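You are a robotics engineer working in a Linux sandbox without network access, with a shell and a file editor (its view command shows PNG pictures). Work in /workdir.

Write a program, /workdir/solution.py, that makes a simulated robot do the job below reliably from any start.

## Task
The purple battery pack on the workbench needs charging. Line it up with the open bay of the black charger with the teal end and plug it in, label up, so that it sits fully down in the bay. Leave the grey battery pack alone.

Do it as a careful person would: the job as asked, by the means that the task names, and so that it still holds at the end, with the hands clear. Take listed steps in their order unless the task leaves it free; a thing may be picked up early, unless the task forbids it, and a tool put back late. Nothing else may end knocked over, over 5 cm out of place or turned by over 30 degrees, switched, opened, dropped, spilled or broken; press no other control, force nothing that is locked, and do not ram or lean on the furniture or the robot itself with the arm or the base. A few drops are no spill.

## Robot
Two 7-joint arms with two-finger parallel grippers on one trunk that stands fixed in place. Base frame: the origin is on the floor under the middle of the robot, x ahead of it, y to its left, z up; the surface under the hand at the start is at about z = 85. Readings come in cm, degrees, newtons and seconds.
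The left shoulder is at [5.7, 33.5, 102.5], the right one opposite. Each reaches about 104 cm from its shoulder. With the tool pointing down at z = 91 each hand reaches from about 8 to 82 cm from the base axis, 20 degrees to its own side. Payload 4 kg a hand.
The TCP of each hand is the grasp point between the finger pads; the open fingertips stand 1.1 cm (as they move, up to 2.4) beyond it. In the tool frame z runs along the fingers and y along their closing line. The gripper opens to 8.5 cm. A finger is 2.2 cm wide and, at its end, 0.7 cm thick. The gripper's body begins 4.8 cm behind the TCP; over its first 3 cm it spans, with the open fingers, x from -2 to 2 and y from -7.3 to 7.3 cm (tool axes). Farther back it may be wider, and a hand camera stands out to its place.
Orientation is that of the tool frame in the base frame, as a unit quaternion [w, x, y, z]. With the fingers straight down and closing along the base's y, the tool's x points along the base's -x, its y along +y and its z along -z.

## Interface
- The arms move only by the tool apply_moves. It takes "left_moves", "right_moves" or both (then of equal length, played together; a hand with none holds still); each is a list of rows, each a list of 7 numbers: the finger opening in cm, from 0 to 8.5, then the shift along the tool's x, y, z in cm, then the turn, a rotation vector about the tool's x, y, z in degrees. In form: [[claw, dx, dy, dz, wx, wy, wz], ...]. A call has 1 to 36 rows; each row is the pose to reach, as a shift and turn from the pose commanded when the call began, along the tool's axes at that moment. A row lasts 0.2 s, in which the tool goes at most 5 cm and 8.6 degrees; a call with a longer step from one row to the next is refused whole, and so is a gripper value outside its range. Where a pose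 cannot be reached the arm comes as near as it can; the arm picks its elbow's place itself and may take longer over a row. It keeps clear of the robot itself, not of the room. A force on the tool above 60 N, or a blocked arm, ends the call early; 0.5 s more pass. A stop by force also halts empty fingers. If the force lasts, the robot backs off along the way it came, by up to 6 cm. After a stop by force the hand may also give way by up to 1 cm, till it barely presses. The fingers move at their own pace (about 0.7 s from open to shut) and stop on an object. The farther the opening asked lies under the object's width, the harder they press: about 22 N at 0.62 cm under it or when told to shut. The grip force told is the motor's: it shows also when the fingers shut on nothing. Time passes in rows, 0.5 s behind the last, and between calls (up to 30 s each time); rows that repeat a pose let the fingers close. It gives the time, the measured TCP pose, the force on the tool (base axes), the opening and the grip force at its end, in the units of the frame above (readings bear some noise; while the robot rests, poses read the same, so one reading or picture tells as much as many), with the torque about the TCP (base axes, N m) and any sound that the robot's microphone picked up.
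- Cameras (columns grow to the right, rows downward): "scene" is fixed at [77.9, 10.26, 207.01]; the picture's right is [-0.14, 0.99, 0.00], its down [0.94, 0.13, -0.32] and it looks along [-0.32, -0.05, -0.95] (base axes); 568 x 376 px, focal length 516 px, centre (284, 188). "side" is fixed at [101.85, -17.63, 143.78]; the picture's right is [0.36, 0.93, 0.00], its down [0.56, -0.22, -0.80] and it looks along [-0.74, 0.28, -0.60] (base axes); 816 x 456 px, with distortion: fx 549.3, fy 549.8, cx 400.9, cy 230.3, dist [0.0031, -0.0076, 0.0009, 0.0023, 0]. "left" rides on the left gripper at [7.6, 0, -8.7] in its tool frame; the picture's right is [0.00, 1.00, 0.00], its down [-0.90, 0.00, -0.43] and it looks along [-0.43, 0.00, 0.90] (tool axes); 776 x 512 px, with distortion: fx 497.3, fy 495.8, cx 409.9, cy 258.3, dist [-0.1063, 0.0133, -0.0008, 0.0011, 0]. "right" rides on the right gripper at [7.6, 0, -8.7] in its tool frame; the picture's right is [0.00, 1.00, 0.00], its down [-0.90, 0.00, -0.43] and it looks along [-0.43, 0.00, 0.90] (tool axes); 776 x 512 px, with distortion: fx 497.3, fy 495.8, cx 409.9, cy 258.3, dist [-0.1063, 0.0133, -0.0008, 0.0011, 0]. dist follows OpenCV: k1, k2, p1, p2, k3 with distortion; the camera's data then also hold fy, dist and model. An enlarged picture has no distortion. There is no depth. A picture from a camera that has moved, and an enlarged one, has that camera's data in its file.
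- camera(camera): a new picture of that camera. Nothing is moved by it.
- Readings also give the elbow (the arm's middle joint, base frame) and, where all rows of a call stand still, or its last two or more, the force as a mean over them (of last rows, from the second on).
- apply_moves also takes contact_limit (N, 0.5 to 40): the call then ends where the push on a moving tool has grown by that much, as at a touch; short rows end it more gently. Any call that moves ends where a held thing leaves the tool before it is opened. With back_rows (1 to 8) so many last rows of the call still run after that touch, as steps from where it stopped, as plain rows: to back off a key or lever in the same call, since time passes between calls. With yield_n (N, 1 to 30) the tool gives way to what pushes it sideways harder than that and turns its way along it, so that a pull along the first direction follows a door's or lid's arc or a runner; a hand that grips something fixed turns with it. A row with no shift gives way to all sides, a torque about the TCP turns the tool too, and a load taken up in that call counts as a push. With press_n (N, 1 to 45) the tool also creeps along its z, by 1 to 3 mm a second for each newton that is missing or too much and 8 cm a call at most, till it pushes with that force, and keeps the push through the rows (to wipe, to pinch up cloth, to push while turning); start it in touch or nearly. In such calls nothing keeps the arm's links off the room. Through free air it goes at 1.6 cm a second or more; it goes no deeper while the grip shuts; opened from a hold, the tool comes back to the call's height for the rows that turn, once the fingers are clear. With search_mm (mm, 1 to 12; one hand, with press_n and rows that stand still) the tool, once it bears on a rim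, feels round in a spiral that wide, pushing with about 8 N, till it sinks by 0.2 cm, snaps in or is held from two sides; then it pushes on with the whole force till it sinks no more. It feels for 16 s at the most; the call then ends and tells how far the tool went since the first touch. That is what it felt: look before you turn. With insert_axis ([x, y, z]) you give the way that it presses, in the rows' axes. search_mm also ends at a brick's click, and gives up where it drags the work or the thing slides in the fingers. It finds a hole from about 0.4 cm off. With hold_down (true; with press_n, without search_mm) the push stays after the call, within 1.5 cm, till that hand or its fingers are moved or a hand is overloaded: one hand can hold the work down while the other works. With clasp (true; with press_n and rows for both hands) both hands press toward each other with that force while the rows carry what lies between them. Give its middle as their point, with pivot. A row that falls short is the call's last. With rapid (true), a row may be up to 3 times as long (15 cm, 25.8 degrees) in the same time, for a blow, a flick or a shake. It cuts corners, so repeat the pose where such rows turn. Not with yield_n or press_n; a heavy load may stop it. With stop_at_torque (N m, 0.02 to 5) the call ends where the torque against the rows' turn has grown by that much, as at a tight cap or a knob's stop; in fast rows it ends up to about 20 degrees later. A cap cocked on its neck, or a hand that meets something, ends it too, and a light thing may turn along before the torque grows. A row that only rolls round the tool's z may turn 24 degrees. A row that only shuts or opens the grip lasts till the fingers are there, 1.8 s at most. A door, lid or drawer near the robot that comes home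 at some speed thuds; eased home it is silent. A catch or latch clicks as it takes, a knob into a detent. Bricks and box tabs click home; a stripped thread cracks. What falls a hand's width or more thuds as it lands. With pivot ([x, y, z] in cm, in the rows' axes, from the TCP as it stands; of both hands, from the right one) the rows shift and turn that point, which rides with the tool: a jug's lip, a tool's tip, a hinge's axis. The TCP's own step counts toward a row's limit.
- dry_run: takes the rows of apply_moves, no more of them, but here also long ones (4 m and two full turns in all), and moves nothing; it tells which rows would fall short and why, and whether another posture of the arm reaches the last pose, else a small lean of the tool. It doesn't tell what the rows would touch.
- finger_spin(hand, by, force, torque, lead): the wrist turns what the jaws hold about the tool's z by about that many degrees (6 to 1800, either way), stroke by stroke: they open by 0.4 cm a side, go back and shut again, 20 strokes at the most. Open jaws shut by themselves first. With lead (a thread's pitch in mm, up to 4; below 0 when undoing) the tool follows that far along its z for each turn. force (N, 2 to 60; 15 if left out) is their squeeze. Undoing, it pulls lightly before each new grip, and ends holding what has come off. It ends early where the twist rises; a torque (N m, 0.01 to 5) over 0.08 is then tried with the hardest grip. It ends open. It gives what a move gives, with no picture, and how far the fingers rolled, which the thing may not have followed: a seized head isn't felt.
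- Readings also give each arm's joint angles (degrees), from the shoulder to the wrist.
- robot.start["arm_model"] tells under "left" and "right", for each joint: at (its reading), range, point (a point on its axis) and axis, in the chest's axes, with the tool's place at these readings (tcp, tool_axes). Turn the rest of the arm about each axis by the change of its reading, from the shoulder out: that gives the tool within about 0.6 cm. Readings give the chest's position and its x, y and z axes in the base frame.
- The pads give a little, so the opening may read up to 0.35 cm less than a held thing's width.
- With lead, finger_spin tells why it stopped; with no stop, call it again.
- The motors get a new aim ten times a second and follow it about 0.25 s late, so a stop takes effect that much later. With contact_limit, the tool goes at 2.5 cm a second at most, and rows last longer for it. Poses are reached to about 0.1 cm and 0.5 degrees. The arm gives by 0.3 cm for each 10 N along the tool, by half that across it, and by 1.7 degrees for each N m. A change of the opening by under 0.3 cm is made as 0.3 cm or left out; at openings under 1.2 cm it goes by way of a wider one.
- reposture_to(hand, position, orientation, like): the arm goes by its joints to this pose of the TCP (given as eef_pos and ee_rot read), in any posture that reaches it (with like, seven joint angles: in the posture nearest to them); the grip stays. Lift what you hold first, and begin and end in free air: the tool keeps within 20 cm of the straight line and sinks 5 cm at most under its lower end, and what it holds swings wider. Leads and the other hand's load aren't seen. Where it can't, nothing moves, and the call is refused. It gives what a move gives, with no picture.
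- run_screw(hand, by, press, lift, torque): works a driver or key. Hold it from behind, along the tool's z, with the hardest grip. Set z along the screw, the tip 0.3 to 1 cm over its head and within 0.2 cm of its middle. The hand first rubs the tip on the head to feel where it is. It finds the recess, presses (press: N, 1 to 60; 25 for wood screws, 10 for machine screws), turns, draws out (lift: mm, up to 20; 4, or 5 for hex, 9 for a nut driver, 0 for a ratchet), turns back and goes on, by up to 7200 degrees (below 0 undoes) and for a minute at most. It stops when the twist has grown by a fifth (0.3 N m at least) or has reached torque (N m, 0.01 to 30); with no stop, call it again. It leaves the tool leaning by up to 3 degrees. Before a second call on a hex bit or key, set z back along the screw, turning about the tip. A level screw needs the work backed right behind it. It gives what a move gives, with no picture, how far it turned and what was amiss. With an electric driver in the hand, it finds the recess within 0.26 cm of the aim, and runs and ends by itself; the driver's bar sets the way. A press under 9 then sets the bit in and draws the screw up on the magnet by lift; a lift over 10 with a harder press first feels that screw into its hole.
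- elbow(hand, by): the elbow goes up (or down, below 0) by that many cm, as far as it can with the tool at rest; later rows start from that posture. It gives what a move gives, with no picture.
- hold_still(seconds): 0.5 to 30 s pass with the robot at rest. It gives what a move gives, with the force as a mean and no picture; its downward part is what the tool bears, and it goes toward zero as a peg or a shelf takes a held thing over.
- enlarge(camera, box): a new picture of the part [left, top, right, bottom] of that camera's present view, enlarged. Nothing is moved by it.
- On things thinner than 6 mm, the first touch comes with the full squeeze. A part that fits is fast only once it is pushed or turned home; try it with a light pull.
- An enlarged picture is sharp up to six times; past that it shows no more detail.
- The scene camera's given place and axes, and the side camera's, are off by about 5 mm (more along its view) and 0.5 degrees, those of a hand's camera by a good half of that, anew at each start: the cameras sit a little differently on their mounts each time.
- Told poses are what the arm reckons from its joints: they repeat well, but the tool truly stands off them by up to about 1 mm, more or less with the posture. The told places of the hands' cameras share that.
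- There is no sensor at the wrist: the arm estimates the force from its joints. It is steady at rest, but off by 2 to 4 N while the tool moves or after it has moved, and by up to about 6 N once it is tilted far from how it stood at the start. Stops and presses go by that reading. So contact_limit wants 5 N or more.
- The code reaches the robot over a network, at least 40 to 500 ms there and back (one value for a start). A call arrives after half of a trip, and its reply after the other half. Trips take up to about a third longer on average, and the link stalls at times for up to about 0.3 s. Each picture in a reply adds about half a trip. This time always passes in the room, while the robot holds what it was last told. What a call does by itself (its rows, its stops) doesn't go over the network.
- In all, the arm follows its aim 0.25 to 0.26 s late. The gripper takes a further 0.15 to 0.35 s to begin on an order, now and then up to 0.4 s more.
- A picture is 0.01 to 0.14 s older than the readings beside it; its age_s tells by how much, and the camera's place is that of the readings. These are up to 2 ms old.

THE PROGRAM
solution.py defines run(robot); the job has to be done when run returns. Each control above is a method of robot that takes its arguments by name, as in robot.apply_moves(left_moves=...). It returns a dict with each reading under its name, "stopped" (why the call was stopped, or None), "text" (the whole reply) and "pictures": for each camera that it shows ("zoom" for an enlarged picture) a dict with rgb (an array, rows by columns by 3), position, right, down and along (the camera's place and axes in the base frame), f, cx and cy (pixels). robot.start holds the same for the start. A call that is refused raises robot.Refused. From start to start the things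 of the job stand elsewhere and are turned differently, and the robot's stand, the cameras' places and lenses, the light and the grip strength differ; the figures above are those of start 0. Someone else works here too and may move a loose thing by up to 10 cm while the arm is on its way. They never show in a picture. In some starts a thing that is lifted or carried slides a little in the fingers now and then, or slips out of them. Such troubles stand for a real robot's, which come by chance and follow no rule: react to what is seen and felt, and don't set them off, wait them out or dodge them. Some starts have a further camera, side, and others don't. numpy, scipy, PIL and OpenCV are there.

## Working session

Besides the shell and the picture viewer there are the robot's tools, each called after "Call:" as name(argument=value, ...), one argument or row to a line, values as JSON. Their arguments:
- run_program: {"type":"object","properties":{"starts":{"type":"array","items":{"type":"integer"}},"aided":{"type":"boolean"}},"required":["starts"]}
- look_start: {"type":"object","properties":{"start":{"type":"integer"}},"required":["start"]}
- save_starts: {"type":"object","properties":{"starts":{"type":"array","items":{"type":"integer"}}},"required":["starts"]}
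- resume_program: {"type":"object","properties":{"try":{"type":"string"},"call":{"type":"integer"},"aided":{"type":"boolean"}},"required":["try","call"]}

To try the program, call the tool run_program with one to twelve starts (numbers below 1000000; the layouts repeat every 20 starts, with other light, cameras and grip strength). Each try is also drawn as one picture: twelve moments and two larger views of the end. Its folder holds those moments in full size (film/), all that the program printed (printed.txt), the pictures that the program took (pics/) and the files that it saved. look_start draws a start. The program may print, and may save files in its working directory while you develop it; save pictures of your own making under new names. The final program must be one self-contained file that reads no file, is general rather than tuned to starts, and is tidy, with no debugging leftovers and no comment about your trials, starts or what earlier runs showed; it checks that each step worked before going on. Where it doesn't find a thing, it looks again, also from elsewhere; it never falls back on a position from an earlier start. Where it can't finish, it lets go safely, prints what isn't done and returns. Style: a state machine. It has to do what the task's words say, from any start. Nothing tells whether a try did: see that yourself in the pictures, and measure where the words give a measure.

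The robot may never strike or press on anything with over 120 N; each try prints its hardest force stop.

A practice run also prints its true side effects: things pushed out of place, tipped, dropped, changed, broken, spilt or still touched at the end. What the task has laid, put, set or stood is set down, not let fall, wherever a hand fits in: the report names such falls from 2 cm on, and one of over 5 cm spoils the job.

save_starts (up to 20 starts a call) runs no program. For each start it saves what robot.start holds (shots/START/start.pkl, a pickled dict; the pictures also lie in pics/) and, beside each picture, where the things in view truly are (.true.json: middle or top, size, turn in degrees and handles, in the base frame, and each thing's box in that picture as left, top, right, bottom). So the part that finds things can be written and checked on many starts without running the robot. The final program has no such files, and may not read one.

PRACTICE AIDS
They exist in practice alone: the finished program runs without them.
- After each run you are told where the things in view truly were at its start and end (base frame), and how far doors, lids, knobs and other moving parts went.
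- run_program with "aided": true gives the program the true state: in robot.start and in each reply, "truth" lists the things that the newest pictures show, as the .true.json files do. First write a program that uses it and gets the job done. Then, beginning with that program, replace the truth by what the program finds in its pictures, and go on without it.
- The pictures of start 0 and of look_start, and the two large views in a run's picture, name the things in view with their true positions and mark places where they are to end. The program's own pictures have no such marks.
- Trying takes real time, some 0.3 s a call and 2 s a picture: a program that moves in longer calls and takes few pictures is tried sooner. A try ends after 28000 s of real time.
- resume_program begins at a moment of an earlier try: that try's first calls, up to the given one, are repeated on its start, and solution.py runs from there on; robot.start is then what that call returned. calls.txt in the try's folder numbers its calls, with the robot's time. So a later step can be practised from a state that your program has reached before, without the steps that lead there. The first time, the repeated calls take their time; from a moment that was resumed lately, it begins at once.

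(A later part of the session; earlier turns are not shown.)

View /tmp/m.png

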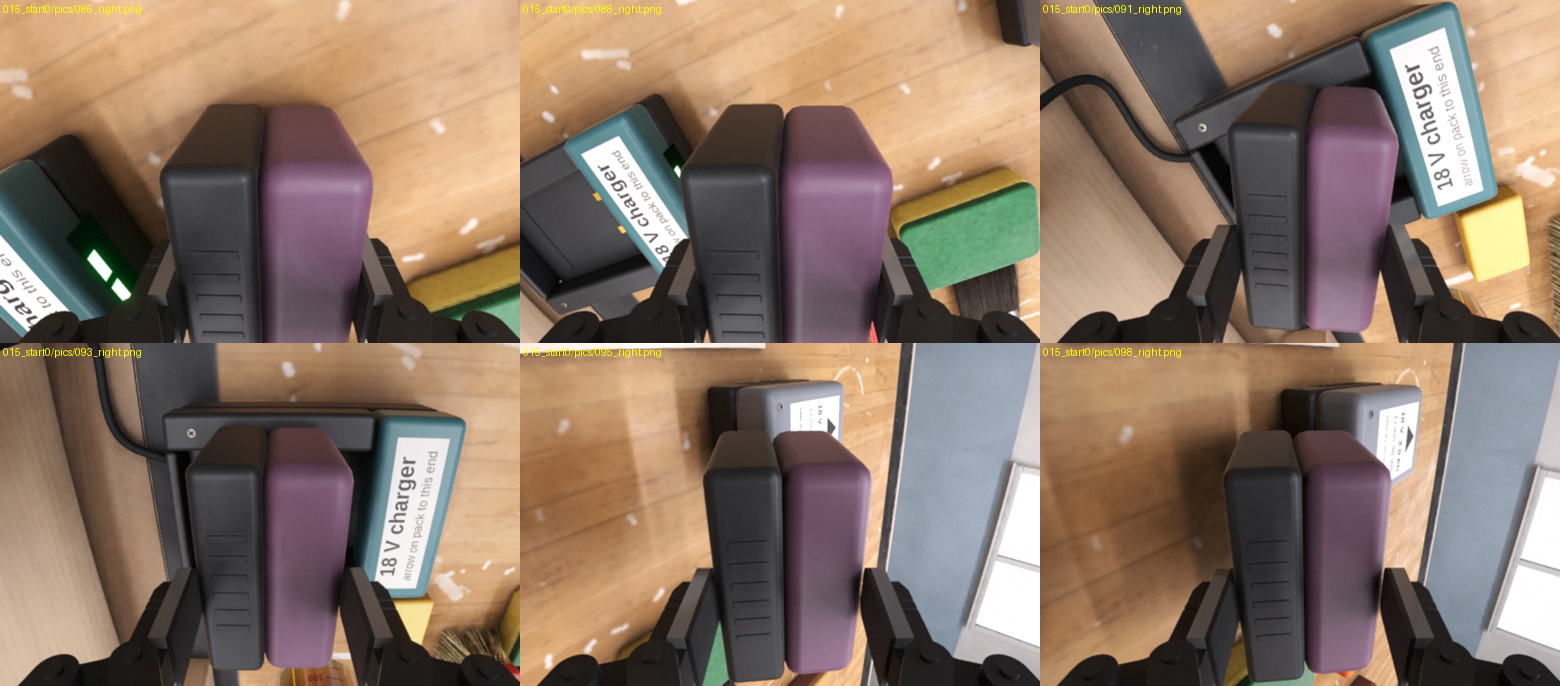

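```bash
cd /workdir && wc -l dev/*.py && cat dev/build.sh && cat dev/vision.py
```

```text
    75 dev/body.py
    33 dev/calib.py
   676 dev/control.py
   486 dev/control_v1.py
   614 dev/control_v2.py
    66 dev/exp1.py
    53 dev/exp2.py
    71 dev/h_drop.py
     6 dev/h_resume.py
    12 dev/hs.py
     8 dev/lg.py
    10 dev/mont.py
    12 dev/ov.py
    32 dev/regress.py
    14 dev/summ.py
    16 dev/t_body.py
    26 dev/t_cal.py
     8 dev/t_ch.py
    21 dev/t_col.py
    14 dev/t_drop.py
     8 dev/util.py
   364 dev/vision.py
   216 dev/vision_old.py
   242 dev/vision_v2.py
  3083 total
cd /workdir
(printf "from collections import Counter, namedtuple\nfrom itertools import product\n\n"; cat dev/vision.py dev/control.py $1) > solution.py
python -c "import ast;ast.parse(open('solution.py').read())"
import cv2
import numpy as np
from scipy.ndimage import map_coordinates
from scipy.optimize import least_squares, minimize
from scipy.spatial.transform import Rotation

BENCH = 85.0
UP = np.array([0.0, 0.0, 1.0])


# ---------------------------------------------------------------- geometry


class Pose:
    """A rigid frame: rotation matrix R (its axes as columns) and origin p."""

    def __init__(self, R, p):
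        self.R, self.p = np.asarray(R, float), np.asarray(p, float)

    def __mul__(self, other):
        return Pose(self.R @ other.R, self.at(other.p))

    def inverse(self):
        return Pose(self.R.T, -self.R.T @ self.p)

    def at(self, local):
        return np.asarray(local, float) @ self.R.T + self.p

    def shifted(self, by):
        return Pose(self.R, self.p + by)

    @property
    def yaw(self):
        return np.degrees(np.arctan2(self.R[1, 0], self.R[0, 0]))

    @property
    def tilt(self):
        return np.degrees(np.arccos(np.clip(self.R[2, 2], -1, 1)))


def turn(axis, degrees):
    return Rotation.from_euler(axis, degrees, degrees=True).as_matrix()


def offset(x, y, z):
    return Pose(np.eye(3), [x, y, z])


def gap(a, b):
    """Distance and angle between two poses."""
    return np.linalg.norm(a.p - b.p), np.degrees(Rotation.from_matrix(a.R.T @ b.R).magnitude())


def wrap(degrees):
    return (degrees + 180) % 360 - 180


def levelled(pose):
    return Pose(turn("z", pose.yaw), pose.p)


def at_height(pose, z):
    return Pose(pose.R, np.r_[pose.p[:2], z])


def nudged(pose, v):
    """A pose turned by v[:3] degrees about, and shifted by v[3:] along, its own axes."""
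    return pose * Pose(Rotation.from_rotvec(v[:3], degrees=True).as_matrix(), v[3:])


# ---------------------------------------------------------------- pictures

class View:
    """A picture with the geometry of its camera."""

    def __init__(self, picture):
        self.rgb = np.asarray(picture["rgb"], np.float32)
        axes = np.array([picture["right"], picture["down"], picture["along"]], float).T
        self.pose = Pose(Rotation.from_matrix(axes).as_matrix(), picture["position"])
        self.f = picture["f"]
        self.K = np.array([[self.f, 0, picture["cx"] - 0.5],
                           [0, picture.get("fy", self.f), picture["cy"] - 0.5], [0, 0, 1]], float)
        self.dist = np.array(picture.get("dist", np.zeros(5)), float)
        r, g, b = np.log(cv2.GaussianBlur(self.rgb, (0, 0), 0.9) + 10).transpose(2, 0, 1)
        self.tints = {"purple": (r + b) / 2 - g, "teal": g - r}
        reddish = (self.tints["purple"] > 0.075) & (r - g > 0.02)
        purple = reddish & (b - g > 0.01) & (r - b < 0.4) & (r + b > 7.4)
        masks = {"purple": purple,
                 "purplish": purple | reddish & (r - b < 0.62) & (r > 4) & (r < 4.95),  # steep faces, lit by the wood
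                 "teal": (self.tints["teal"] > 0.13) & (b - g > -0.14) & (b - g < 0.22) & (g + b > 7.4),
                 "wood": (r - b > 0.4) & (g > 4.5)}
        self.masks = {colour: mask.astype(np.uint8) for colour, mask in masks.items()}

    def rays(self, pixels):
        flat = cv2.undistortPoints(np.asarray(pixels, float).reshape(-1, 1, 2), self.K, self.dist)[:, 0]
        return np.c_[flat, np.ones(len(flat))] @ self.pose.R.T

    def on_level(self, pixels, z):
        rays = self.rays(pixels)
        return self.pose.p + rays * ((z - self.pose.p[2]) / np.minimum(rays[:, 2:], -1e-3))

    def pixels(self, points):
        local = self.pose.inverse().at(np.reshape(points, (-1, 3)))
        pixels = cv2.projectPoints(local, np.zeros(3), np.zeros(3), self.K, self.dist)[0][:, 0]
        pixels[np.hypot(local[:, 0], local[:, 1]) > 1.3 * local[:, 2]] = -1e3
        return pixels

    def inside(self, pixels, margin=2):
        height, width = self.rgb.shape[:2]
        return np.all((pixels >= margin) & (pixels < [width - margin, height - margin]), axis=-1)

    def sample(self, image, pixels):
        return map_coordinates(image, [pixels[..., 1], pixels[..., 0]], order=1, mode="nearest")

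    def brightness(self, frame, xs, ys):
        """Mean brightness of a patch of a frame's xy plane; None if it is out of the picture."""
        x, y = np.meshgrid(np.linspace(*xs, 12), np.linspace(*ys, 12))
        pixels = self.pixels(frame.at(np.c_[x.ravel(), y.ravel(), np.zeros(x.size)]))
        pixels = pixels[self.inside(pixels)]
        return self.sample(self.rgb[..., 1], pixels).mean() if len(pixels) > 70 else None

    def patches(self, colour):
        """The convex outline of each patch of that colour, the largest first."""
        mask = self.masks[colour]
        count, parts, stats, _ = cv2.connectedComponentsWithStats(cv2.dilate(mask, np.ones((7, 7), np.uint8)))
        for i in 1 + np.argsort(-stats[1:, cv2.CC_STAT_AREA]):
            if stats[i, cv2.CC_STAT_AREA] > 200:
                yield cv2.convexHull(cv2.findNonZero(mask * (parts == i)))

    def label_borders(self, colour):
        """For each patch of that colour, the sub-pixel points inside it where the colour steps
        up to white, and the directions of those steps."""
        key = np.ascontiguousarray(self.rgb[..., 1 if colour == "purple" else 0])
        smooth = cv2.GaussianBlur(key, (0, 0), 0.9)
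        ridges = cv2.Canny(smooth.astype(np.uint8), 20, 35, L2gradient=True)
        slope = [cv2.Sobel(cv2.GaussianBlur(key, (0, 0), 1.3), cv2.CV_32F, *d) for d in ((1, 0), (0, 1))]
        near = cv2.dilate(self.masks[colour], np.ones((3, 3), np.uint8)).astype(np.float32)
        tint = self.tints[colour]
        for outline in self.patches(colour):
            within = cv2.fillConvexPoly(np.zeros_like(key), outline, 1)
            reach = np.clip(np.sqrt(within.sum()) / 30, 2.2, 4.0)
            points = np.argwhere(ridges * within)[:, ::-1].astype(float)
            points = points[self.inside(points, 5)]
            inward = np.stack([self.sample(s, points) for s in slope], axis=1)
            inward /= np.linalg.norm(inward, axis=1, keepdims=True) + 1e-9
            steps = np.linspace(-reach, reach, 21)
            across = points[:, None] + steps[:, None] * inward[:, None]
            profile = self.sample(key, across)
            keep = ((self.sample(near, across[:, 0]) > 0.5) & (self.sample(tint, across[:, -1]) < 0.6 * self.sample(tint, across[:, 0]))
                    & (profile[:, -1] > 1.2 * profile[:, 0] + 10) & (self.sample(within, points + 2 * reach * inward) > 0.5))
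            if keep.sum() < 25:
                continue
            rise = np.diff(profile[keep], axis=1)
            weight = np.maximum(rise - 0.3 * rise.max(axis=1, keepdims=True), 0)
            shift = weight @ (steps[1:] + steps[:-1]) / 2 / weight.sum(axis=1)
            border = np.stack([points[keep] + shift[:, None] * inward[keep], inward[keep]])
            yield border
            columns, rows = points[keep].astype(int).T
            marks = np.zeros_like(ridges)
            marks[rows, columns] = 1
            chains = cv2.connectedComponents(cv2.dilate(marks, np.ones((2, 2), np.uint8)))[1][rows, columns]
            for chain, length in enumerate(np.bincount(chains)):
                if 40 < length < 0.95 * len(chains):
                    yield border[:, chains == chain]

    def on_plane(self, rays, frame):
        """Where rays meet a frame's xy plane, and how many pixels a cm measures there."""
        eye, local = frame.inverse().at(self.pose.p), rays @ frame.R
        depth = -eye[2] / np.minimum(local[:, 2], -1e-3)
        return eye[:2] + depth[:, None] * local[:, :2], self.f / np.maximum(depth, 1)

    def flattened(self, border, frame):
        """Border points in a frame's xy plane, with the angles of their outward normals."""
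        points, inward = border
        xy = self.on_plane(self.rays(points), frame)[0]
        tangent = self.on_plane(self.rays(points + inward[:, ::-1] * [1, -1]), frame)[0] - xy
        return xy, np.arctan2(tangent[:, 0], -tangent[:, 1])

    def fit_label(self, border, size, guess, spread):
        """Fits a rectangle to border points. spread: how far it may stray from the guess (degrees
        about and cm along the guess's axes). Gives its pose and the number of its edges seen."""
        rays, half = self.rays(border[0]), size / 2
        edge = np.round(self.flattened(border, guess)[1] / (np.pi / 2)).astype(int) % 4
        axis, sign, index = edge % 2, np.where(edge < 2, 1, -1), np.arange(len(edge))

        def misses(v):
            xy, scale = self.on_plane(rays, nudged(guess, v))
            return (sign * xy[index, axis] - half[axis]) * scale, xy[index, 1 - axis] / half[1 - axis]

        def residuals(v, softness):
            miss = misses(v)[0]
            return np.r_[softness * np.arcsinh(miss / softness) * weight, v / spread]

        v, weight = np.zeros(6), np.full(len(edge), np.sqrt(40 / len(edge)))
        for softness in (3, 1, 0.5):
            v = least_squares(residuals, v, args=(softness,), method="lm", max_nfev=150).x
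            miss, along = misses(v)
            weight = np.sqrt(40 / len(edge)) * (np.abs(miss) < 3 * softness + 2 * np.median(np.abs(miss))) * (np.abs(along) < 1.2)
        good = (np.abs(miss) < 1.3) & (np.abs(along) < 1)
        edges = sum(len(np.unique(np.floor(5 * along[good & (edge == e)]))) >= 3 for e in range(4))
        return nudged(guess, v), edges * (good.mean() > 0.4)


# ---------------------------------------------------------------- labels

def arrow_score(view, label):
    """How much darker the pack's label is where its arrow should be than at the other end."""
    arrow, blank = view.brightness(label, (1.6, 2.1), (-.3, .3)), view.brightness(label, (-2.8, -1.3), (-1.6, 1.6))
    return -1 if arrow is None or blank is None else 1 - arrow / blank


def bay_score(view, label):
    """How well the charger's bold print and black body lie on the label's -x side."""
    bold, fine = (view.brightness(label, xs, (-3.3, 3.3)) for xs in ((-.9, -.2), (.2, .9)))
    rails = [view.brightness(label, (-7, -3.5), ys) for ys in ((-5, -4.2), (4.2, 5))]
    rails = [r for r in rails if r is not None]
    if bold is None or fine is None or (rails and min(rails) > 0.65 * fine):
        return -1
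    return 1 - bold / fine + (0.1 * (1 - min(rails) / fine) if rails else 0)


# A label: the colour round it, its size, where it sits on its thing, how to tell its two ends
# apart and the least score that this takes. The pack's pose is that of the middle of its upper
# face, with x towards the arrow; the charger's is that of its label, with x away from the bay.
Label = namedtuple("Label", "colour size place score least")
PACK = Label("purple", np.array([6.02, 4.62]), offset(0.42, 0, 0), arrow_score, 0.2)
CHARGER = Label("teal", np.array([2.62, 9.02]), offset(0, 0, 0), bay_score, 0.03)

# How far a label may stray from its guess: degrees about, then cm along, its own axes.
LEVEL = np.array([0.5, 0.5, 90, 10, 10, 1.0])
STANDING = np.array([0.5, 0.5, 90, 10, 10, 5.0])
FREE = np.array([25, 25, 90, 10, 10, 5.0])
STILL = np.array([3, 3, 10, 2, 2, 1.0])
PINCHED = np.array([2, 20, 2, 3, 1, 3.0])


def rough_labels(view, border, size, plane, spread):
    """Poses parallel to a frame's xy plane whose rectangle about matches the border points."""
    xy, normals = view.flattened(border, plane)
    yaw = np.angle(np.exp(4j * normals).sum()) / 4
    R = turn("z", np.degrees(yaw))
    edge = np.round((normals - yaw) / (np.pi / 2)).astype(int) % 4
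    if np.bincount(edge, minlength=4).min() < 3:
        return
    high, low = np.reshape([np.median((xy @ R[:2, :2])[edge == e, e % 2]) for e in range(4)], (2, 2))
    if min(high - low) < 0.5:
        return
    scale = np.sqrt(size.prod() / np.prod(high - low))
    origin = plane.at(R @ np.r_[(high + low) / 2, 0])
    if spread[5] > 1:
        origin = view.pose.p + (origin - view.pose.p) * scale
    if 0.5 < scale < 2:
        yield Pose(plane.R @ R, origin)
        yield Pose(plane.R @ R @ turn("z", 90), origin)


def find_label(view, label, plane, spread):
    """The pose of a thing whose label is seen whole, looked for round a frame's xy plane; or None."""
    best, least = None, label.least
    for border in view.label_borders(label.colour):
        for guess in rough_labels(view, border, label.size, plane, spread):
            fit, edges = view.fit_label(border, label.size, guess, spread)
            for pose in (fit, fit * Pose(turn("z", 180), np.zeros(3))) if edges == 4 else ():
                score = label.score(view, pose)
                if score > least:
                    best, least = pose * label.place.inverse(), score
    return best


def track_label(view, label, guess, spread):
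    """The pose of a thing near a guess, from three edges of its label or more; or None."""
    for border in view.label_borders(label.colour):
        fit, edges = view.fit_label(border, label.size, guess * label.place, spread)
        pose = fit * label.place.inverse()
        if edges >= 3 and np.linalg.norm(pose.p - guess.p) < 4:
            return pose
    return None


# ---------------------------------------------------------------- a pack that has tumbled

class Lie:
    """A way for the pack to rest. In the frame of its upper face: its size, with y across the
    faces that the fingers take, and the direction in which its label faces."""

    def __init__(self, size, facing):
        self.size, self.facing = np.array(size), np.array(facing)
        _, self.width, self.height = size


UPRIGHT = Lie([9.3, 6.6, 5.4], [0, 0, 1])
ON_SIDE = Lie([9.3, 5.4, 6.6], [0, -1, 0])
ON_END = Lie([6.6, 5.4, 9.3], [0, -1, 0])
UPSIDE_DOWN = Lie([9.3, 6.6, 5.4], [0, 0, -1])


class Silhouette:
    """The colours that a view shows round a purple patch, to be matched with a purple and black box."""

    # How ill each colour (neutral, purple, wood) suits the background, the purple half and the black half.
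    COSTS = np.array([[0, 1, 0], [0.7, 0, 1], [0, 1, 0.7]])

    def __init__(self, view, outline):
        within = cv2.fillConvexPoly(np.zeros_like(view.masks["purplish"]), outline, 1)
        rims = cv2.findContours(view.masks["purplish"] * within, cv2.RETR_EXTERNAL, cv2.CHAIN_APPROX_SIMPLE)[0]
        purple = cv2.drawContours(np.zeros_like(within), rims, -1, 1, cv2.FILLED)
        centre = np.argwhere(within).mean(axis=0)[::-1]
        self.eye, self.aim = view.pose.p, view.rays(centre)[0]
        self.place = view.on_level(centre, BENCH + 7)[0]
        span, index = 9 * view.f / np.linalg.norm(self.place - self.eye), np.arange(4000)
        spiral = span * np.sqrt(index / len(index)) * np.exp(1j * np.pi * (3 - np.sqrt(5)) * index)
        pixels = np.round(centre + np.c_[spiral.real, spiral.imag])
        pixels = pixels[view.inside(pixels)]
        columns, rows = pixels.astype(int).T
        self.rays = view.rays(pixels)
        self.colours = np.where(purple[rows, columns], 1, 2 * view.masks["wood"][rows, columns])

    def misfit(self, lie, top):
        """How much a box there leaves unexplained, as a share of the purple."""
        eye, rays = top.inverse().at(self.eye) + lie.height / 2 * UP, self.rays @ top.R
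        reach = (lie.size / 2 - 0.16) / np.abs(rays)
        entry, leave = (-eye / rays - reach).max(axis=1), (-eye / rays + reach).min(axis=1)
        black = (eye + entry[:, None] * rays) @ lie.facing < -0.35
        return self.COSTS[(entry < leave) * (1 + black), self.colours].sum() / max((self.colours == 1).sum(), 1)


def find_silhouette(view, colour, near, radius):
    """The largest patch of that colour that lies near a place; or None."""
    silhouettes = (Silhouette(view, outline) for outline in view.patches(colour))
    return next((s for s in silhouettes if np.linalg.norm((s.place - near)[:2]) < radius), None)


def fit_body(silhouettes):
    """How the pack rests and the pose of its upper face, from views of it from two sides; or None."""
    across = [np.eye(3) - np.outer(s.aim, s.aim) / (s.aim @ s.aim) for s in silhouettes]
    patch = np.linalg.solve(sum(across) + 0.01 * np.eye(3),
                            sum(a @ s.eye for a, s in zip(across, silhouettes)) + 0.01 * silhouettes[0].place)

    def misfit(fit):
        return np.mean([s.misfit(*fit) for s in silhouettes]) + 0.001 * fit[1].tilt

    def improve(fit, degrees, cm):
        lie, top = fit
        steps = np.r_[degrees, cm, cm, cm]
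        options = {"initial_simplex": np.r_[np.zeros((1, 6)), np.eye(6)], "maxfev": 160}
        found = minimize(lambda v: misfit((lie, nudged(top, v * steps))), np.zeros(6),
                         method="Nelder-Mead", options=options)
        return lie, nudged(top, found.x * steps)

    fits = []
    for lie in (UPRIGHT, ON_SIDE, ON_END, UPSIDE_DOWN):
        to_top = offset(0, -1.2 * lie.facing[1], 2 - 1.3 * lie.facing[2])
        guesses = [(lie, Pose(turn("z", yaw), patch) * to_top) for yaw in range(0, 360, 15)]
        fits += [improve(fit, [0, 0, 10], 1) for fit in sorted(guesses, key=misfit)[:3]]
    fits.sort(key=misfit)
    best = improve(fits[0], [0, 0, 3], 0.3)
    if misfit(best) > 0.12:
        fits = [improve(fit, [lean, lean, 10], 1) for fit in fits[:5] for lean in (20, -20)]
        leaning = improve(min(fits, key=misfit), [8, 8, 4], 0.4)
        dbg("    level", round(misfit(best), 2), "leaning", round(misfit(leaning), 2), show(leaning[1]))  # DEBUG
        if misfit(leaning) < 0.7 * misfit(best):
            best = leaning
    dbg("    body", best[0].size, best[0].facing, show(best[1]), round(misfit(best), 2))  # DEBUG
    return best if misfit(best) < 0.45 else None
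```

```bash
cd /workdir && sed -n 1,420p dev/control.py
```

```text
# ---------------------------------------------------------------- arms

OPEN, SHUT = 8.5, 0.0
TOUCH = 8                       # N; a push this much higher counts as contact
FINGER = np.array([2.2, 0.8])   # width and thickness of a fingertip


def tool_down(heading):
    """Fingers straight down, the hand camera looking out towards that heading."""
    return turn("z", heading) @ np.diag([-1.0, 1.0, -1.0])


def heading_of(tool):
    return np.degrees(np.arctan2(-tool.R[0, 1], tool.R[1, 1]))


class Arm:
    def __init__(self, robot, name):
        self.robot, self.name = robot, name
        self.side = 1 if name == "left" else -1
        self.reply, self.claw = robot.start, OPEN
        model = robot.start["arm_model"][name]
        joints = np.array(model["point"])
        self.shoulder = np.r_[joints[0, :2], joints[1, 2]] + robot.start["chest position"]
        self.upper_arm = np.linalg.norm(joints[3] - joints[1])
        self.forearm = np.linalg.norm(joints[5] - joints[3])
        self.hand_length = np.linalg.norm(model["tcp"] - joints[5])
        self.mount = self.pose.inverse() * View(robot.start["pictures"][name]).pose
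        self.camera_error = np.zeros(3)

    def reading(self, what):
        return self.reply[f"{self.name}_{what}"]

    @property
    def pose(self):
        return Pose(Rotation.from_quat(np.roll(self.reading("ee_rot"), -1)).as_matrix(), self.reading("eef_pos"))

    def is_at(self, goal, cm, degrees):
        distance, angle = gap(self.pose, goal)
        return distance < cm and angle < degrees

    def look(self):
        view = View(self.robot.camera(camera=self.name)["pictures"][self.name])
        view.pose = view.pose * offset(*self.camera_error)
        return view

    def view_pose(self, heading, point, distance):
        """The tool pose from which the hand camera has a point just above its picture's middle.
        The hand leans towards its shoulder if the arm would have to stretch."""
        axis = np.cross(point - self.shoulder, UP)
        for lean in (0, 10, 20, 30):
            R = Rotation.from_rotvec(lean * axis / np.linalg.norm(axis), degrees=True).as_matrix() @ tool_down(heading)
            tool = Pose(R, point - R @ self.mount.at([0, -0.12 * distance, distance]))
            if self.spare_reach(tool) > 3:
                break
        return tool

    def to_wrist(self, tool):
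        return tool.at([0, 0, -self.hand_length]) - self.shoulder

    def spare_reach(self, tool):
        return self.upper_arm + self.forearm - np.linalg.norm(self.to_wrist(tool))

    def to_top_elbow(self, tool):
        """From the shoulder to the highest place that the elbow can take at that pose."""
        wrist = self.to_wrist(tool)
        span = np.linalg.norm(wrist)
        along = min((self.upper_arm ** 2 - self.forearm ** 2 + span ** 2) / (2 * span), self.upper_arm)
        across = UP - wrist * wrist[2] / span ** 2
        return along * wrist / span + np.sqrt(self.upper_arm ** 2 - along ** 2) * across / np.linalg.norm(across)

    def bearing(self, tool):
        x, y, _ = self.to_wrist(tool)
        return np.degrees(np.arctan2(y, x))

    def wrist_roll(self, tool):
        """About what the last joint reads at that pose."""
        return wrap(180 - self.side * (heading_of(tool) - self.bearing(tool)))

    def spin_to(self, goal):
        """The turn about the vertical that leads to a pose, the way round that the wrist allows."""
        shortest = wrap(heading_of(goal) - heading_of(self.pose))
        if abs(shortest) < 20:
            return shortest
        roll = self.wrist_roll(goal) - self.reading("joint angles")[6]
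        allowed = self.bearing(goal) - self.bearing(self.pose) - self.side * roll
        return shortest + 360 * round((allowed - shortest) / 360)

    def play(self, rows, **options):
        rows = [[self.claw] + [float(v) for v in row] for row in rows]
        self.reply = self.robot.apply_moves(**{f"{self.name}_moves": rows}, **options)
        self.log()  # DEBUG
        return self.reply["stopped"]

    def log(self, what=""):  # DEBUG
        dbg("   ", self.reply["clock"], self.name, what, self.reading("eef_pos"), round(heading_of(self.pose), 1), self.reading("opening"), self.reading("ft_force"), self.reading("joint angles"), "E", self.reading("elbow"), self.reply["stopped"], [l for l in self.reply["text"].split("\n") if not l.startswith(("left_", "right_", "chest", "clock", "right joints", "left joints", "stopped"))])  # DEBUG
# DEBUG
    def grip(self, claw):
        self.claw = claw
        self.play([np.zeros(6)] * 4)

    def raise_elbow(self):
        """Turning the hand lets the elbow sink, and the upper arm with it; this undoes that."""
        sunk = (self.shoulder + self.to_top_elbow(self.pose))[2] - self.reading("elbow")[2]
        if sunk > 1.5:
            self.reply = self.robot.elbow(hand=self.name, by=float(sunk))
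            self.log(f"elbow {sunk:.1f}")  # DEBUG

    def step(self, goal, speed=18.0, **options):
        """Goes straight towards a pose, turning by 100 degrees at the most.
        Gives whether that was the whole way, and why it was stopped."""
        self.raise_elbow()
        start, spin = self.pose, self.spin_to(goal)
        shift = goal.p - start.p
        tip = Rotation.from_matrix((turn("z", spin) @ start.R).T @ goal.R).as_rotvec(degrees=True)
        angle = abs(spin) + np.linalg.norm(tip)
        count = 1.3 * max(np.linalg.norm(shift) / (0.2 * speed), angle / 8.0)
        share = 1 / max(np.ceil(count / 30), np.ceil(angle / 100), 1)
        times = np.linspace(0, 1, int(count * share) + 2)[1:]
        rows = []
        for f in share * (times - 0.25 * np.sin(2 * np.pi * times) / (2 * np.pi)):
            R = turn("z", f * spin) @ start.R @ Rotation.from_rotvec(f * tip, degrees=True).as_matrix()
            rows.append(np.r_[start.R.T @ shift * f, Rotation.from_matrix(start.R.T @ R).as_rotvec(degrees=True)])
        return share == 1, self.play(rows + rows[-1:], **options)

    def move(self, goal, **options):
        """Goes all the way to a pose; tells why it was stopped, if it was."""
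        for _ in range(6):
            whole, stopped = self.step(goal, **options)
            if whole or stopped:
                return stopped
        return "the arm gets no farther"

    def park(self):
        """Up and out to the arm's own side, in a posture that reaches far."""
        rest = Pose(tool_down(35 * self.side), self.shoulder + [30, self.side, 18])
        if self.is_at(rest, 2, 10):
            return
        if self.pose.p[2] < rest.p[2] - 9:
            self.move(Pose(self.pose.R, np.r_[self.pose.p[:2], rest.p[2] - 7]))
        self.move(rest)
        joints = self.reading("joint angles")
        if abs(joints[0]) > 75 or abs(joints[2]) > 110:
            try:
                self.reply = self.robot.reposture_to(
                    hand=self.name, position=rest.p.tolist(),
                    orientation=np.roll(Rotation.from_matrix(rest.R).as_quat(), 1).tolist(),
                    like=[0, 0, 0, 75, 0, 105, 145])
                self.log("reposture")  # DEBUG
            except self.robot.Refused:
                print(f"The {self.name} arm keeps its posture.")


# ---------------------------------------------------------------- the job

# In the charger's frame:
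CHARGER_HEIGHT = 5.5
CHARGER_PLAN = np.mgrid[-12.75:2.3:0.25, -5.5:5.6:0.25, 0:1].reshape(3, -1).T
SEAT = offset(-7.2, 0, 3.0)
RAIL_TOP = np.array([-26.2, 0, 14.0])   # far top edge of the socket rail, which the upper arms reach over
TIPPING_EDGE = Pose(turn("z", 90), [17.8, 0, -CHARGER_HEIGHT])  # leaves the leaning hand clear of the charger

ARM_RADIUS = 6.3
GRIP_DEPTH = 1.2    # as deep as lets the fingertips clear the charger once the pack is down
HOVER = 5.0
CLEARANCE = 2.2     # of the carried pack over the charger
PUSH_OPENING = 3.0
MOST_VISITS = 30    # to any one state


class Lost(Exception):
    """The pack has left the fingers."""


class Grip:
    """A way to take the pack from above: with which arm, with the hand camera at the pack's +x
    end (heading 0) or at the other (180), and how far the hand leans to reach farther."""

    def __init__(self, arm, heading, lean):
        self.arm, self.heading, self.lean = arm, heading, lean
        self.tool = Pose(tool_down(heading) @ turn("y", lean), [0, 0, lean / 90 - GRIP_DEPTH])

    def on(self, pack, above=0.0):
        return pack * self.tool.shifted(above * UP)


class Job:
    """A state machine: each state does one step, checks it and returns the next state."""

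    def __init__(self, robot):
        self.robot = robot
        self.arms = [Arm(robot, "right"), Arm(robot, "left")]
        self.grips = [Grip(*way) for way in product(self.arms, (180, 0), (0, 10, 20, 30))]
        self.grip = None                # the grip in use
        self.pack = None                # the pose of the pack's upper face
        self.lie = UPRIGHT
        self.glimpsed = False           # only the pack's rough place is known
        self.charger = None
        self.sighted_by = set()         # the arms whose cameras have measured the charger
        self.held = None                # the pack in the tool's frame, while it is held
        self.free_place = None          # where the pack last lay free on the bench
        self.sander = np.zeros((0, 3))
        self.snags = np.zeros((0, 3))   # where fingers met something beside the pack
        self.failed = set()             # grips that did not get over the pack
        self.visits = Counter()

    def run(self):
        state = self.survey
        while state is not None:
            self.visits[state.__name__] += 1
            if self.visits[state.__name__] > (8 if state == self.survey else MOST_VISITS):
                state = self.give_up
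            dbg("State:", state.__name__)  # DEBUG
            try:
                state = state()
            except Lost:
                state = self.recover
            except self.robot.Refused as refusal:
                print("A call was refused:", refusal)
                state = self.give_up if state != self.give_up else self.report_failure

    # Places

    @property
    def arm(self):
        return self.grip.arm

    @property
    def seat(self):
        return self.charger * SEAT

    @property
    def target(self):
        """Where the pack is to be let go: in the bay, or, if it has tumbled, on a lower edge
        in front of the charger, tipped past its balance."""
        if self.lie is UPRIGHT:
            return self.seat
        angle = max(np.degrees(np.arctan2(self.lie.width, self.lie.height)) + 10, 54)
        tipped = Pose(turn("x", -angle), np.zeros(3))
        return self.charger * TIPPING_EDGE * tipped * offset(0, -self.lie.width / 2, self.lie.height)

    @property
    def carry_height(self):
        return self.charger.p[2] + CLEARANCE + self.lie.height

    def over_bay(self, yaw):
        """The pack at carrying height where the hand has room to turn."""
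        return at_height(Pose(turn("z", yaw), self.seat.p), self.carry_height)

    def is_seated(self):
        off = self.seat.inverse() * self.pack
        dbg("    seat", show(off))  # DEBUG
        return np.abs(off.p[:2]).max() < 0.6 and abs(off.p[2]) < 0.25 and off.tilt < 3 and abs(off.yaw) < 6

    def space_round(self, frame, size, snags=True):
        """The gap between a level rectangle and the charger, or the places where fingers were stopped."""
        points = np.r_[self.charger.at(CHARGER_PLAN), self.snags if snags else self.snags[:0]]
        beyond = np.abs(frame.inverse().at(points)[:, :2]) - np.divide(size[:2], 2)
        return (np.linalg.norm(np.maximum(beyond, 0), axis=1) + np.minimum(beyond.max(axis=1), 0)).min()

    def finger_room(self, pack):
        if pack.p[2] > self.charger.p[2] + 2:
            return np.inf
        return self.space_round(levelled(pack), [FINGER[0], OPEN + 2 * FINGER[1]])

    def strain(self, arm, tool):
        """How ill a pose suits an arm: out of reach, the wrist at its end, the upper arm low
        over the socket rail, or the hand camera close to the rail or the sander."""
        edge, elbow = self.charger.at(RAIL_TOP) - arm.shoulder, arm.to_top_elbow(tool)
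        headroom = (edge[0] * elbow[2] - edge[2] * elbow[0]) / np.hypot(elbow[0], elbow[2]) - ARM_RADIUS
        camera = (tool * arm.mount).p
        to_sander = np.linalg.norm((self.sander - camera)[:, :2], axis=1).min(initial=np.inf)
        excess = [0.8 - arm.spare_reach(tool), abs(arm.wrist_roll(tool)) - 158, 3 - headroom,
                  -15.5 - self.charger.inverse().at(camera)[0], 9 - to_sander]
        return np.maximum(excess, 0) @ [10, 1, 4, 3, 2]

    def cost(self, grip):
        arm, start, end = grip.arm, grip.on(self.pack), grip.on(self.target)
        lift = max(self.carry_height - self.pack.p[2], HOVER) * UP
        strain = max(self.strain(arm, tool) for tool in (start, start.shifted(lift), end))
        swing = abs(arm.wrist_roll(start) - arm.wrist_roll(end))
        return (strain + 0.15 * grip.lean + swing / 90 + (grip.heading == 0) - 2 * (arm in self.sighted_by)
                - (grip is self.grip) + 30 * (grip in self.failed))

    # Senses and motions

    def overviews(self):
        """Pictures of the bench, with how to read them: from the fixed cameras, then from the hands."""
        for name in ("scene", "side"):
            if name in self.robot.start["pictures"]:
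                view = View(self.robot.camera(camera=name)["pictures"][name])
                if name == "scene":
                    teal = cv2.morphologyEx(view.masks["teal"], cv2.MORPH_OPEN, np.ones((7, 7)))
                    pixels = 4 * np.argwhere(teal[::4, ::4])[:, ::-1]
                    self.sander = view.on_level(pixels, BENCH + CHARGER_HEIGHT) if len(pixels) else self.sander[:0]
                yield view, LEVEL
        for arm in self.arms:
            for x, y in ((40, 20), (44, 4), (54, 10)):
                arm.move(Pose(tool_down(0), [x, y * arm.side, BENCH + 30]))
                yield arm.look(), FREE
            arm.park()

    def see_pack(self, view):
        """Measures the pack by its label, if that faces up and is in the picture."""
        pack = find_label(view, PACK, self.pack, FREE) or find_label(view, PACK, levelled(self.pack), FREE)
        dbg("    pack", show(pack))  # DEBUG
        if pack is None or pack.tilt > 55:
            return False
        self.pack, self.lie, self.glimpsed = levelled(pack) if pack.tilt < 3 else pack, UPRIGHT, False
        return True

    def track_pack(self, view, guess, spread):
        """A tumbled pack shows no label from above, so there the guess has to do."""
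        return track_label(view, PACK, guess, spread) if self.lie is UPRIGHT else guess

    def see_held(self):
        """Makes sure that the pack is in the fingers and measures how it sits there.
        Gives the picture, or None if the label cannot be made out."""
        arm = self.arm
        for _ in range(2):
            if arm.reading("opening") < self.lie.width - 1:
                raise Lost
            view = arm.look()
            pack = self.track_pack(view, arm.pose * self.held, PINCHED)
            dbg("    held", show(pack), "in grip", pack and show(self.grip.tool * arm.pose.inverse() * pack))  # DEBUG
            if pack is not None:
                self.held, self.pack = arm.pose.inverse() * pack, pack
                return view
            arm.grip(SHUT)
        return None

    def bring_pack(self, pose, **options):
        return self.arm.move(pose * self.held.inverse(), **options)

    def let_go(self):
        self.arm.grip(OPEN)
        self.held = None
        self.arm.move(self.arm.pose.shifted(HOVER * UP), speed=10)

    def set_down(self):
        """Stands the held pack on the free bench."""
        pack, place = self.arm.pose * self.held, at_height(self.free_place, self.carry_height)
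        self.bring_pack(at_height(pack, max(pack.p[2], self.carry_height)))
        if abs(wrap(pack.yaw - place.yaw)) > 20:
            self.bring_pack(self.over_bay(pack.yaw))
            self.bring_pack(self.over_bay(place.yaw))
        self.bring_pack(place)
        self.bring_pack(at_height(place, BENCH + self.lie.height - 1), contact_limit=TOUCH)
        self.pack = levelled(self.arm.pose * self.held)
        self.let_go()

    def rise(self, arm):
        """Takes a hand off the bench, to the free space over the charger."""
        if self.charger is not None and arm.pose.p[2] < self.charger.p[2] + 18:
            arm.move(Pose(tool_down(heading_of(arm.pose)), self.seat.p + 19.5 * UP))

    def clear_away(self, arm):
        self.rise(arm)
        arm.park()

    # States

    def survey(self):
        """Clears the view and finds pack, charger and sander roughly."""
        for arm in self.arms:
            self.clear_away(arm)
        pack = patch = charger = None
        for view, spread in self.overviews():
            pack = pack or find_label(view, PACK, offset(0, 0, BENCH + UPRIGHT.height), spread)
            charger = charger or find_label(view, CHARGER, offset(0, 0, BENCH + CHARGER_HEIGHT), LEVEL)
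            dbg("    pack", show(pack), "charger", show(charger))  # DEBUG
            if charger and not (self.sighted_by and gap(charger, self.charger)[0] < 3):
                self.charger, self.sighted_by = levelled(charger), set()
            if self.charger is None:
                continue
            patch = patch or find_silhouette(view, "purple", self.charger.p, 40)
            if pack or (patch and spread is FREE):
                break
        if self.charger is None or not (pack or patch):
            return self.survey if self.visits["survey"] % 3 else self.give_up
        local = self.charger.inverse().at(self.sander)
        self.sander = self.sander[(np.linalg.norm(local[:, :2], axis=1) > 9) & (local[:, 0] > -15)]
        self.pack, self.lie = levelled(pack) if pack else offset(*patch.place), UPRIGHT
        self.glimpsed = pack is None or self.space_round(self.pack, [0, 0], snags=False) < 1
        return self.plan

    def plan(self):
        """Chooses the grip that suits both where the pack is and where it has to go."""
        self.grip = min(self.grips, key=self.cost)
        dbg("    grip", self.arm.name, self.grip.heading, self.grip.lean, round(self.cost(self.grip), 1))  # DEBUG
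        for arm in self.arms:
            if arm is not self.arm:
                self.clear_away(arm)
        if self.arm not in self.sighted_by:
            return self.sight_charger
        return self.inspect if self.glimpsed else self.approach

    def sight_charger(self):
        """Measures the charger from two opposite sides, which also tells how far the hand camera
        stands off its given place."""
        arm, cameras, poses = self.arm, [], []
        arm.move(Pose(tool_down(heading_of(arm.pose)), self.seat.p + 19.5 * UP))
        for heading in (180 - self.grip.heading, self.grip.heading):
            for distance in (21, 28):
                arm.move(arm.view_pose(self.charger.yaw + heading, self.charger.p, distance))
                view = arm.look()
                pose = find_label(view, CHARGER, self.charger, STANDING)
                dbg("    charger", show(pose))  # DEBUG
                if pose is not None:
                    cameras.append(view.pose.R)
                    poses.append(pose)
                    break
        if len(poses) == 2:
            first, second = (pose.p for pose in poses)
            error = np.linalg.solve(np.r_[(cameras[1] - cameras[0])[:2], cameras[1][2:]],
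                                    np.r_[(first - second)[:2], BENCH + CHARGER_HEIGHT - second[2]])
            dbg("    error", error.round(2))  # DEBUG
            if np.linalg.norm(error) > 2:
```

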